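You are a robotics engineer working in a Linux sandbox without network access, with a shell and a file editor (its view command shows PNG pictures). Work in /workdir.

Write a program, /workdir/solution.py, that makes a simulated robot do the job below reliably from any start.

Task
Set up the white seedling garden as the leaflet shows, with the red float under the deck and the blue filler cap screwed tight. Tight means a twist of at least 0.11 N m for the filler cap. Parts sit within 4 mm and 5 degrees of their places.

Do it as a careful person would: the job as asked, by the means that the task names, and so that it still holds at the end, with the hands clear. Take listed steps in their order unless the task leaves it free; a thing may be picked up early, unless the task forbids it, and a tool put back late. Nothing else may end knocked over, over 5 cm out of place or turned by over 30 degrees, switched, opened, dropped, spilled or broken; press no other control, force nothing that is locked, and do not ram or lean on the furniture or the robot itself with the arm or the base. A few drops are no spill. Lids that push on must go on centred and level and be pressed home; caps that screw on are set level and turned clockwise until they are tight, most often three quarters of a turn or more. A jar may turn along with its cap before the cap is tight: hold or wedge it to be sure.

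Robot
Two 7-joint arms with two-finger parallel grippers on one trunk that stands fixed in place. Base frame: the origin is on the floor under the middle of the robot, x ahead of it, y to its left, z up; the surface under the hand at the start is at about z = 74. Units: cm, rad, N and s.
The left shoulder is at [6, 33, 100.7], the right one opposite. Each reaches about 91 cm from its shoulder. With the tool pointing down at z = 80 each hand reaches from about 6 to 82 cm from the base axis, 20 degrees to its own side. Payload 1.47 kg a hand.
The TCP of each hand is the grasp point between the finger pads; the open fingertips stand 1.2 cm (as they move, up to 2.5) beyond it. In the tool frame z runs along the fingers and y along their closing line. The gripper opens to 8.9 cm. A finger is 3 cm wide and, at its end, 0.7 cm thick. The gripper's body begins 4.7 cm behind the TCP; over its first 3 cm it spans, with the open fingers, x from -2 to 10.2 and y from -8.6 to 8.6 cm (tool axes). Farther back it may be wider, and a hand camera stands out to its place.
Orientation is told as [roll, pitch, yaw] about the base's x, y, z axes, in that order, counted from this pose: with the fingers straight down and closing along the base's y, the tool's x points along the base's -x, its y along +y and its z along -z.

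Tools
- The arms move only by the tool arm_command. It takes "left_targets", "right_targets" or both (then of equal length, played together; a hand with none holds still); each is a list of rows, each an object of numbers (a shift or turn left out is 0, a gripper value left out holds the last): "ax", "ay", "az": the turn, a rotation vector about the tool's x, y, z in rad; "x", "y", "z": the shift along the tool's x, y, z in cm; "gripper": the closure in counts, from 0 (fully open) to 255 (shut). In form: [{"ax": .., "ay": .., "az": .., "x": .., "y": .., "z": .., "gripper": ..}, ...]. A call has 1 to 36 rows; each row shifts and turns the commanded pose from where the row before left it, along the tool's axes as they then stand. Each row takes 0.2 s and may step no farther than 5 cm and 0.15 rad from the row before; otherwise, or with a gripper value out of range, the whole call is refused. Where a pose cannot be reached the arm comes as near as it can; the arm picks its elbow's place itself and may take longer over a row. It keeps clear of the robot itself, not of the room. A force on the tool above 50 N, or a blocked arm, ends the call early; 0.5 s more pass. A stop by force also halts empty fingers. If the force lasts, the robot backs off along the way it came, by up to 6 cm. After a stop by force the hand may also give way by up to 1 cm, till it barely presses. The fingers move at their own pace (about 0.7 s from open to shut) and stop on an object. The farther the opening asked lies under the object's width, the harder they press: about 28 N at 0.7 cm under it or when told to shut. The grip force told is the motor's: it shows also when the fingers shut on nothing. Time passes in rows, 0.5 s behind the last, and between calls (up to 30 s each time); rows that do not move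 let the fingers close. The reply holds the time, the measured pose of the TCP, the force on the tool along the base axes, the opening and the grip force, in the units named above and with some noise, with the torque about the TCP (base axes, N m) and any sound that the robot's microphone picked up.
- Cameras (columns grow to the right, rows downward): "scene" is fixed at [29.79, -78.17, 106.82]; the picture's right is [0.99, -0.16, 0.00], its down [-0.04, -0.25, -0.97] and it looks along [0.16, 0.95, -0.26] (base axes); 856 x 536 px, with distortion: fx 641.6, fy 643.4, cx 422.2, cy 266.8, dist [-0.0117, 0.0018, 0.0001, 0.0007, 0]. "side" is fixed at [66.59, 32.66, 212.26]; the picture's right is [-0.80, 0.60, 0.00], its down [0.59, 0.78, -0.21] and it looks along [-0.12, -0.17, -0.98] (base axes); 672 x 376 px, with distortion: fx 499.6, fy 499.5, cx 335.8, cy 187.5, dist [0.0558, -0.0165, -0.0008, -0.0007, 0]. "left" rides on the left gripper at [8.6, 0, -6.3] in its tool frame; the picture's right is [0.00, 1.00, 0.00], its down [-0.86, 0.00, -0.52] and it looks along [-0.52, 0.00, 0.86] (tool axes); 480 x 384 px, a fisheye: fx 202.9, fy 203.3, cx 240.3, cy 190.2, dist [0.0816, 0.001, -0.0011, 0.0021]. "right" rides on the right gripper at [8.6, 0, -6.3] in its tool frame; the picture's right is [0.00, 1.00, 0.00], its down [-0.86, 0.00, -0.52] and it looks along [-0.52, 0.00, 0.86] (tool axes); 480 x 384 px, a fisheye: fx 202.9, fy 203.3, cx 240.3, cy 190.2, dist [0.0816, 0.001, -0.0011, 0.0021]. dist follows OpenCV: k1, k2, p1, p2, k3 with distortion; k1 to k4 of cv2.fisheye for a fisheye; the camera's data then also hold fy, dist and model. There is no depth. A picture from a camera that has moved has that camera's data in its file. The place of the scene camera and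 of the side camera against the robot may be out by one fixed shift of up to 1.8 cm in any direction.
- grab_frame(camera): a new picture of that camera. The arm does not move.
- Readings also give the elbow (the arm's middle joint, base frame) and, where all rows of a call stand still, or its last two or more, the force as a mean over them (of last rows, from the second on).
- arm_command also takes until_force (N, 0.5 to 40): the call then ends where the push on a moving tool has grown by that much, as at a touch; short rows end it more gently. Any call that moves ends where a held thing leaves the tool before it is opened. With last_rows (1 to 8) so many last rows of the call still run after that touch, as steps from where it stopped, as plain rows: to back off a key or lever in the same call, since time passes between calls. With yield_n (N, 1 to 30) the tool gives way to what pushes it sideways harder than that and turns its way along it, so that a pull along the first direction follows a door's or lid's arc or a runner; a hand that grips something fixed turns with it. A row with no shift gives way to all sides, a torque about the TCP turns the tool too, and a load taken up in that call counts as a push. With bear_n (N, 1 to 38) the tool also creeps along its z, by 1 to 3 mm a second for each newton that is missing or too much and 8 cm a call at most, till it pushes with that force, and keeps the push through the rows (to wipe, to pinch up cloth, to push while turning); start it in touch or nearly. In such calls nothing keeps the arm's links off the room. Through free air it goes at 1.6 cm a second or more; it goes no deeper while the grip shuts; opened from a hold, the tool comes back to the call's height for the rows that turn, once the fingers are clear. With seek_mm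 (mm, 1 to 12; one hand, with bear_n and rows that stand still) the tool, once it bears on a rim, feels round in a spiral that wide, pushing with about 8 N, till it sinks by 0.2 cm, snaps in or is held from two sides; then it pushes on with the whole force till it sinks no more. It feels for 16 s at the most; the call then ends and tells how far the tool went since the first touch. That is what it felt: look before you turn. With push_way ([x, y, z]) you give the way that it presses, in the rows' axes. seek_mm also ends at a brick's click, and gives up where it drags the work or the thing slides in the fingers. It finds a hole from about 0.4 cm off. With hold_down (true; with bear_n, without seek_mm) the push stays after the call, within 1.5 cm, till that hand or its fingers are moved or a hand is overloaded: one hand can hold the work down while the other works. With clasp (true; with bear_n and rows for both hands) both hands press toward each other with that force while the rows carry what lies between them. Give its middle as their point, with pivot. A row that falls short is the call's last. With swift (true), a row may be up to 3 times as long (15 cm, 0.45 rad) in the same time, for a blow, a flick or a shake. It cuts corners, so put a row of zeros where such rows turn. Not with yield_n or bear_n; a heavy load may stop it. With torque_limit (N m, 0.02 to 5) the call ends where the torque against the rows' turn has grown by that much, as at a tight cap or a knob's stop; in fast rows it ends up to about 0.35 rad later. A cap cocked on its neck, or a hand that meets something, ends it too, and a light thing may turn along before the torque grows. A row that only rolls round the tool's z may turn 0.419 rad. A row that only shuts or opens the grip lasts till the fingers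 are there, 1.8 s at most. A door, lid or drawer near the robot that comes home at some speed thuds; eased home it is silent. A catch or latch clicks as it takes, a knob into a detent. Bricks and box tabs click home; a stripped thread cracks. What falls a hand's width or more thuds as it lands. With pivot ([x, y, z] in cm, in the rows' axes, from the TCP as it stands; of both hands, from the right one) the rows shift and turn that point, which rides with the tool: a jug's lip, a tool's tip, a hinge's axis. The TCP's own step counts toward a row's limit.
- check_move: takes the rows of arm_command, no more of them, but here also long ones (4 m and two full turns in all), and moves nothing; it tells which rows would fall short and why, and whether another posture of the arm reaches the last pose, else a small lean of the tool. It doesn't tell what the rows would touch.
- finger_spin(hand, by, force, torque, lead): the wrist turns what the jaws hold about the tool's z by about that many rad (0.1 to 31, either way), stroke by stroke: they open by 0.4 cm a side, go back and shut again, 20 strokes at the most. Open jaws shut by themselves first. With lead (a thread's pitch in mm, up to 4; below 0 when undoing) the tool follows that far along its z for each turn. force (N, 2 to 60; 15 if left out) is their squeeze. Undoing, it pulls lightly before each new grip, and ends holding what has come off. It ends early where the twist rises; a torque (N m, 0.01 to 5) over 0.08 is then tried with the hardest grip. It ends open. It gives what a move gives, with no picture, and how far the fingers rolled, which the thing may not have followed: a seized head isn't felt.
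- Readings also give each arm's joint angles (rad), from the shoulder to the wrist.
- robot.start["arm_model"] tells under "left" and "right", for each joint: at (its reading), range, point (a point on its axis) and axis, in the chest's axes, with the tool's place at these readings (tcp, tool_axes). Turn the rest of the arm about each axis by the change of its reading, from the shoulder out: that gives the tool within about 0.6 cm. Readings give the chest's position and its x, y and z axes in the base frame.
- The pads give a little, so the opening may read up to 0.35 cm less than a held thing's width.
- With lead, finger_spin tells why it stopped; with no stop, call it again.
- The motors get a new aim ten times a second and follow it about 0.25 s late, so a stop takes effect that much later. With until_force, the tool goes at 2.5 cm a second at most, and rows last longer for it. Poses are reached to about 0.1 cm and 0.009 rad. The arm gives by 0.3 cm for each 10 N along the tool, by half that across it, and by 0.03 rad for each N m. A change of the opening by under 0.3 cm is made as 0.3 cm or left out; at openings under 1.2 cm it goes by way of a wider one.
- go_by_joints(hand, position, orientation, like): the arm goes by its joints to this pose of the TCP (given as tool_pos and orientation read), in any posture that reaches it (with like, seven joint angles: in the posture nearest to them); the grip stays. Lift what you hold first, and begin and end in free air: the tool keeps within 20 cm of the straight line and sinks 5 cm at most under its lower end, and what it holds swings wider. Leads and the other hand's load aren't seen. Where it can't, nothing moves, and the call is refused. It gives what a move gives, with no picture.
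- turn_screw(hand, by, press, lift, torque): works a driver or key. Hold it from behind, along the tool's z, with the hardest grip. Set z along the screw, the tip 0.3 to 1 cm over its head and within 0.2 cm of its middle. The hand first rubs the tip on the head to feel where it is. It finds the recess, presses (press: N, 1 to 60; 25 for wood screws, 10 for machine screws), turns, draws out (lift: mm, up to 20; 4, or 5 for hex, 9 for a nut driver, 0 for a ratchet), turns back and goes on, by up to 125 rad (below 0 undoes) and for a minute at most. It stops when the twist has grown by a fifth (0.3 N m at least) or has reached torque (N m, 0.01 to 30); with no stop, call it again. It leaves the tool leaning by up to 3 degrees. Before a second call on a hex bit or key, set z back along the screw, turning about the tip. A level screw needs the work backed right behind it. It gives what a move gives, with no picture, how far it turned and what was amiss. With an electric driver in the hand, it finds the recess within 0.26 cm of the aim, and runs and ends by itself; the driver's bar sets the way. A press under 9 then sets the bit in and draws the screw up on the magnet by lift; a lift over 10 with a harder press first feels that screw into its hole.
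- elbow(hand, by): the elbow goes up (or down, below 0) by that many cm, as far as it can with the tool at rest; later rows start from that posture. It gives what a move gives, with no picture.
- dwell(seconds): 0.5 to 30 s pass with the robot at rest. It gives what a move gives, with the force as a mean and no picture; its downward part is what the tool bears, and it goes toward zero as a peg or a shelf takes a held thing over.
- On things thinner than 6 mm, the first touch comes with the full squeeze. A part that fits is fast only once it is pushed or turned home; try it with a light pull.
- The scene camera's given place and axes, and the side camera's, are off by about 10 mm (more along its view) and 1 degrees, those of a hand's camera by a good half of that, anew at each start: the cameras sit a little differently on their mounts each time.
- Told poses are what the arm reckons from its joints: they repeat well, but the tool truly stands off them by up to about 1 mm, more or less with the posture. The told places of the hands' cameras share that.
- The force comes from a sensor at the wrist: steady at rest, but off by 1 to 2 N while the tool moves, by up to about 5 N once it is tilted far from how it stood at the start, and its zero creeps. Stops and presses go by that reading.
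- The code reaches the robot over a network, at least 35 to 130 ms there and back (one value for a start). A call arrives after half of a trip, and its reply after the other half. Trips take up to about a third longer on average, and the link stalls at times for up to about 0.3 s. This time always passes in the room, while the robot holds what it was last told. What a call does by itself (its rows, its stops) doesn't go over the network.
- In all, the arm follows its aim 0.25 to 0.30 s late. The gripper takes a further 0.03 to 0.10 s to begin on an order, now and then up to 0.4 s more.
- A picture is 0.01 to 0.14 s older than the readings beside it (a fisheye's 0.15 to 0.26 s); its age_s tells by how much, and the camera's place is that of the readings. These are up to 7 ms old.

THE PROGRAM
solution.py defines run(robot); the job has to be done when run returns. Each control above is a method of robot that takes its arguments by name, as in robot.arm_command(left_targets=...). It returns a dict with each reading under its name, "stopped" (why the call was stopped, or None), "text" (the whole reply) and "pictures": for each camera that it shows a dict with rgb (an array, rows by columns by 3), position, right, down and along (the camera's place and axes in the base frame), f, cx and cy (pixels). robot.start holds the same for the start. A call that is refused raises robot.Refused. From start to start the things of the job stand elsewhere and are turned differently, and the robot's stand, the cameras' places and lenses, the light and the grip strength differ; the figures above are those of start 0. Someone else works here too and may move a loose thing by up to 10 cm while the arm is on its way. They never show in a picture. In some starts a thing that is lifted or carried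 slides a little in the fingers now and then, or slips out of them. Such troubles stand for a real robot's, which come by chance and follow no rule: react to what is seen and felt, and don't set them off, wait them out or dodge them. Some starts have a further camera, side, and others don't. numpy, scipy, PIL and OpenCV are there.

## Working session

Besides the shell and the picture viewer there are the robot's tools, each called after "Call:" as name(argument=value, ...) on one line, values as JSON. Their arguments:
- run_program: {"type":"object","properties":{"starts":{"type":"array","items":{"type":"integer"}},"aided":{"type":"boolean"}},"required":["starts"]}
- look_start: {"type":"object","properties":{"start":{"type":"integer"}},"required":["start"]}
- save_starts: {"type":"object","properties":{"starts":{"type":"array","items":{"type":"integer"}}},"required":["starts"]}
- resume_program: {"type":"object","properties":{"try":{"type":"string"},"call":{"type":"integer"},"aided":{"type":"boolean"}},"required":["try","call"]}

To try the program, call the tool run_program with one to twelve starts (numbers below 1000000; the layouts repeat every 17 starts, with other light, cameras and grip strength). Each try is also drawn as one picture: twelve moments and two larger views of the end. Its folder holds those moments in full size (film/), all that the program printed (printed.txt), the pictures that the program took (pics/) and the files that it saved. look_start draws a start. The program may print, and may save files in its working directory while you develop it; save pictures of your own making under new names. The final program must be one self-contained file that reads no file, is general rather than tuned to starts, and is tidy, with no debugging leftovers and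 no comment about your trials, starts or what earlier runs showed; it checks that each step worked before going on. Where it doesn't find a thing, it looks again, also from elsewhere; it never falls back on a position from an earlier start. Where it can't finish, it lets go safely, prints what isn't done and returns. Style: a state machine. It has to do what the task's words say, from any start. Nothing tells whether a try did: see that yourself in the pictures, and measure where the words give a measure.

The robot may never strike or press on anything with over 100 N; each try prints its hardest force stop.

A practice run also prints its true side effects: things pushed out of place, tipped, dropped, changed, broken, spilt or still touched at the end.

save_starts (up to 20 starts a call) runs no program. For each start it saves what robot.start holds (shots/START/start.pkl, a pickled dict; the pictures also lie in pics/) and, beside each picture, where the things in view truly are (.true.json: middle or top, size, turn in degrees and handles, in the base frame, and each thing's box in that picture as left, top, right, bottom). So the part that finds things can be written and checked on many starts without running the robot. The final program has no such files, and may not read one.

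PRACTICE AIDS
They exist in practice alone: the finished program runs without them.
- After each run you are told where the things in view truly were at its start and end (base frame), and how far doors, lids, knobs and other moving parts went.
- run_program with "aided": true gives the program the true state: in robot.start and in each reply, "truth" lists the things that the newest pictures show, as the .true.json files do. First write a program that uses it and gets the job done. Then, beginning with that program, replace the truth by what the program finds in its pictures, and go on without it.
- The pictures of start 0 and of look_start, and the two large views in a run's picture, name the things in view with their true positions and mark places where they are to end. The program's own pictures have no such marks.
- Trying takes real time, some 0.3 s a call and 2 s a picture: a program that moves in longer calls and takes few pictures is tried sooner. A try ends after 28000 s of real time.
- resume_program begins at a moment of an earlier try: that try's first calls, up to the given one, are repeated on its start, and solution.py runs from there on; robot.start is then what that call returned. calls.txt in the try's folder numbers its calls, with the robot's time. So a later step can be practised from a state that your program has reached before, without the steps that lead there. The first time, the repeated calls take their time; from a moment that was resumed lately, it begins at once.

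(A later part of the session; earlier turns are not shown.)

View /tmp/out.png

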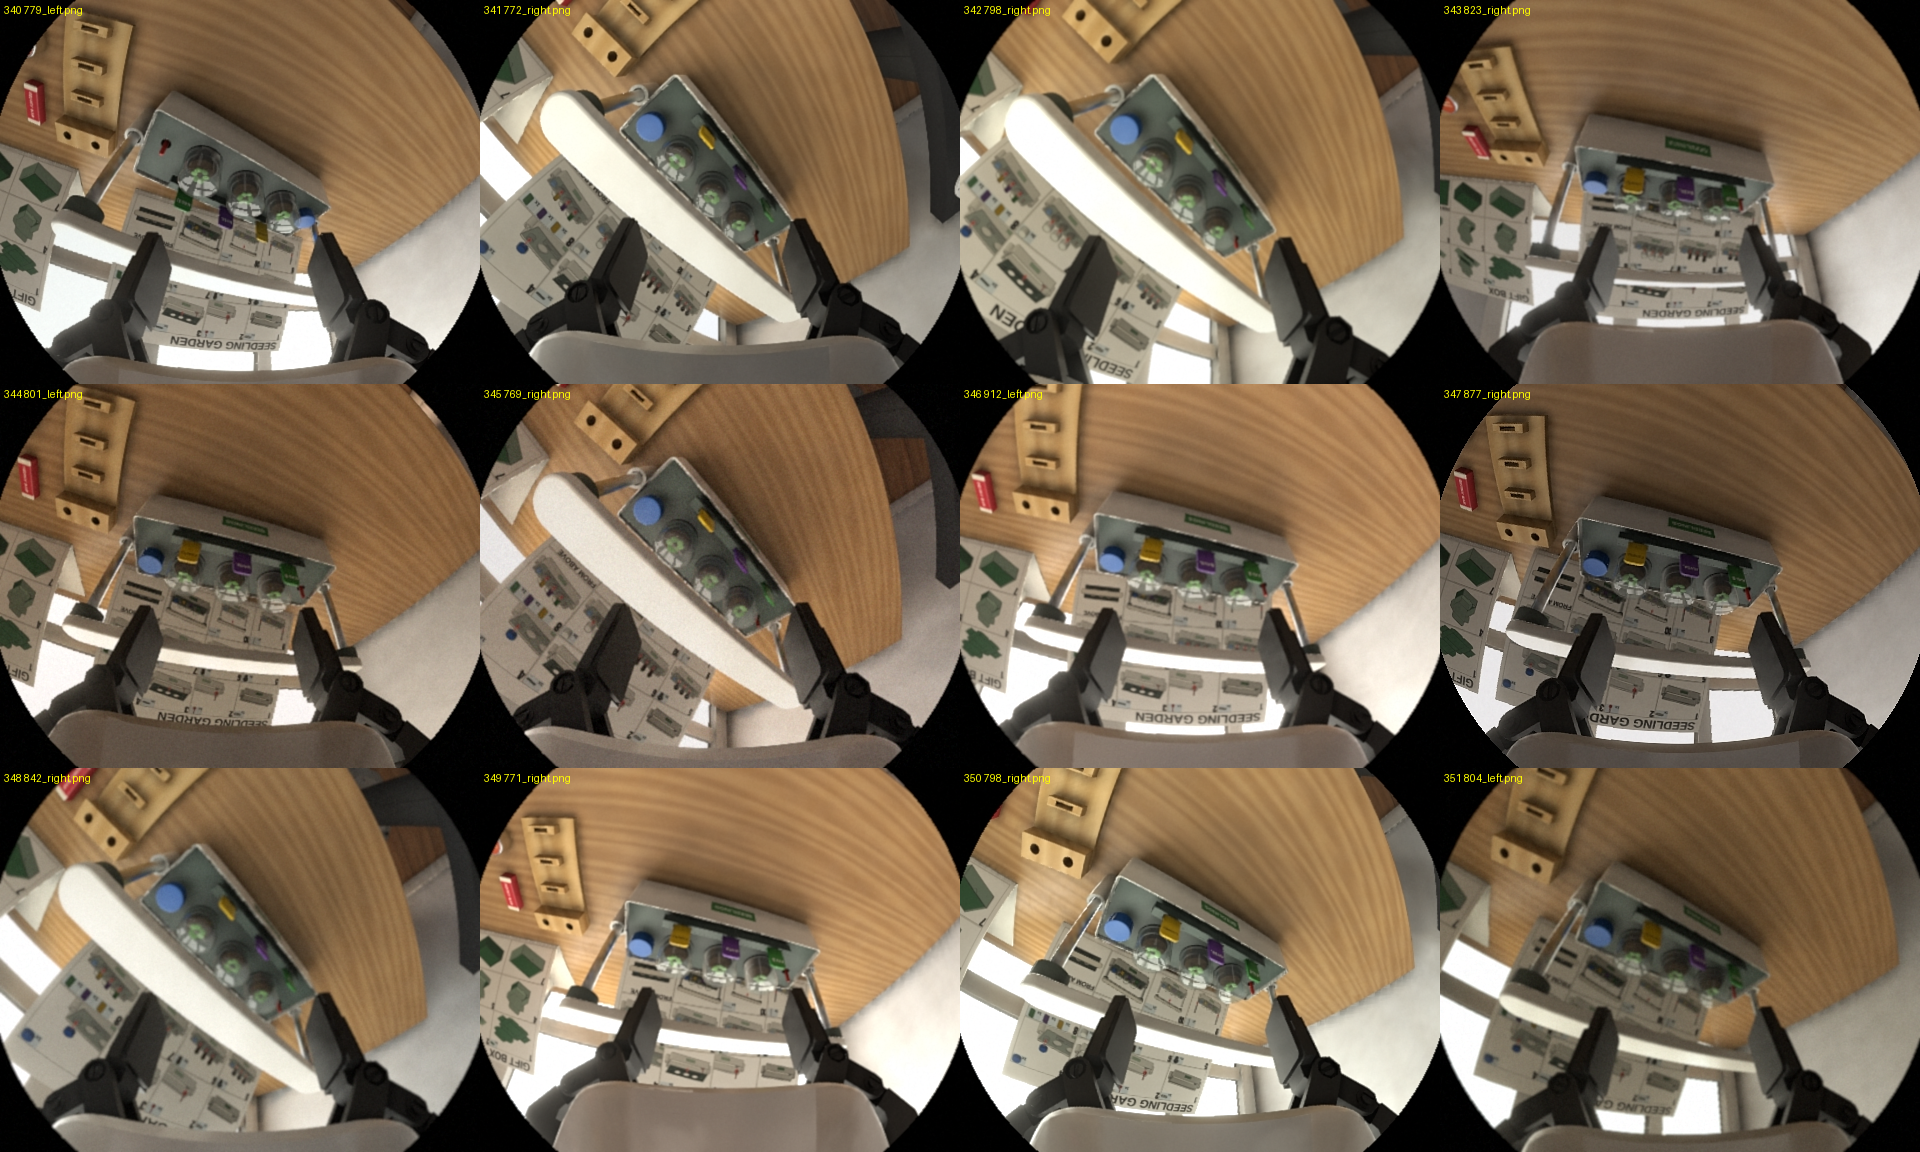

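View /tmp/ends.png

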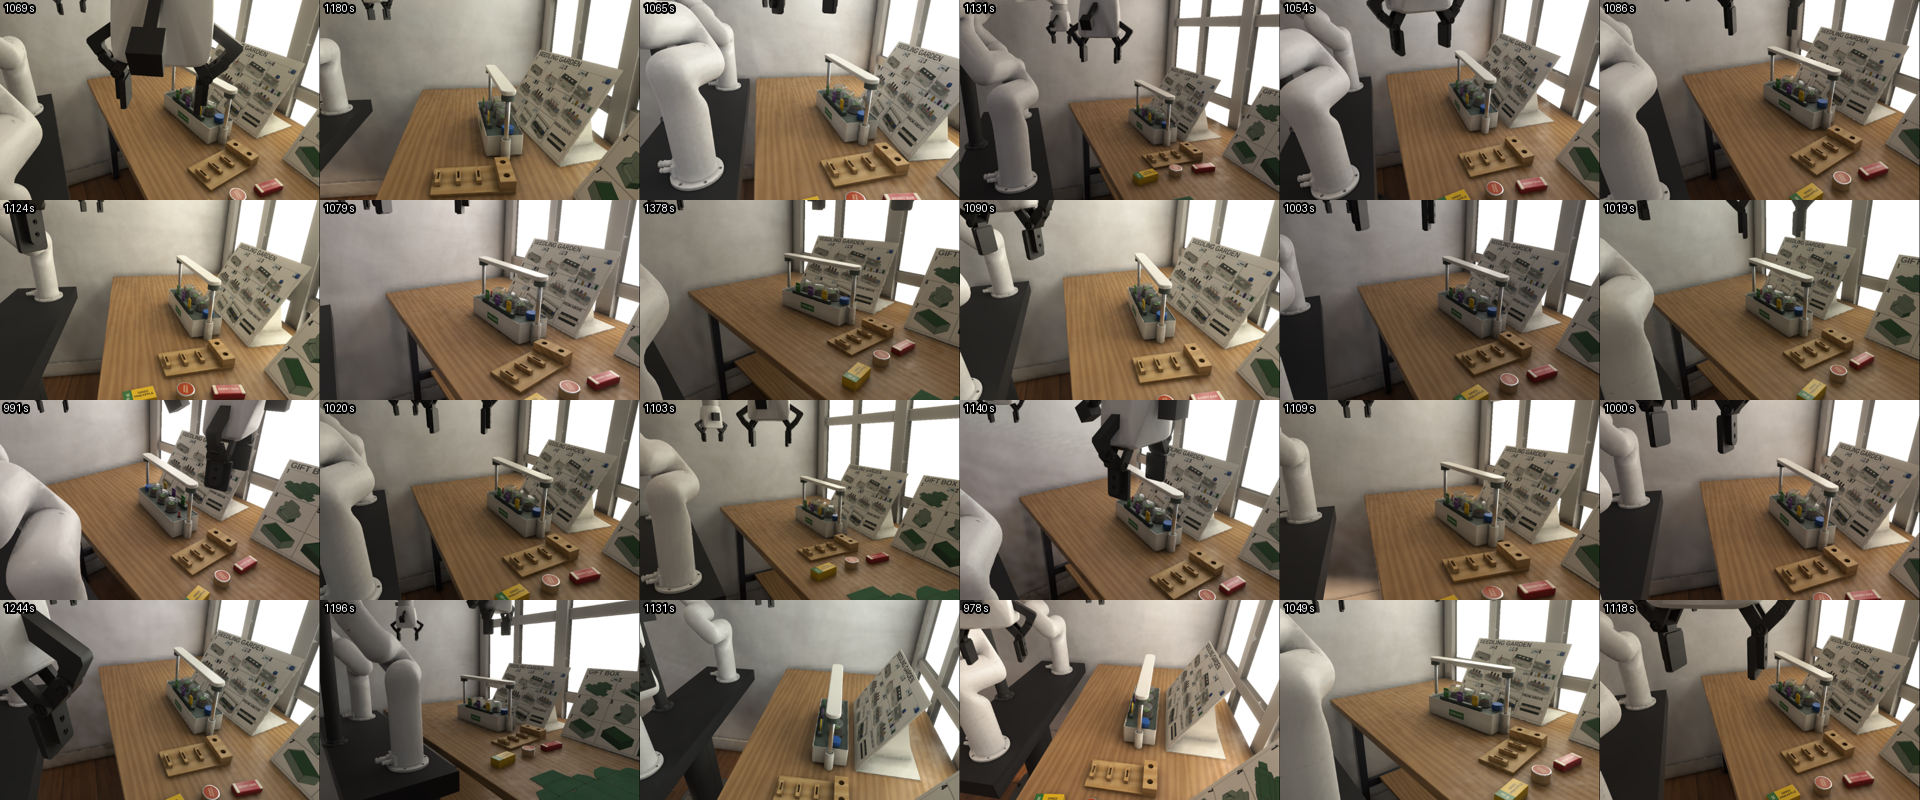

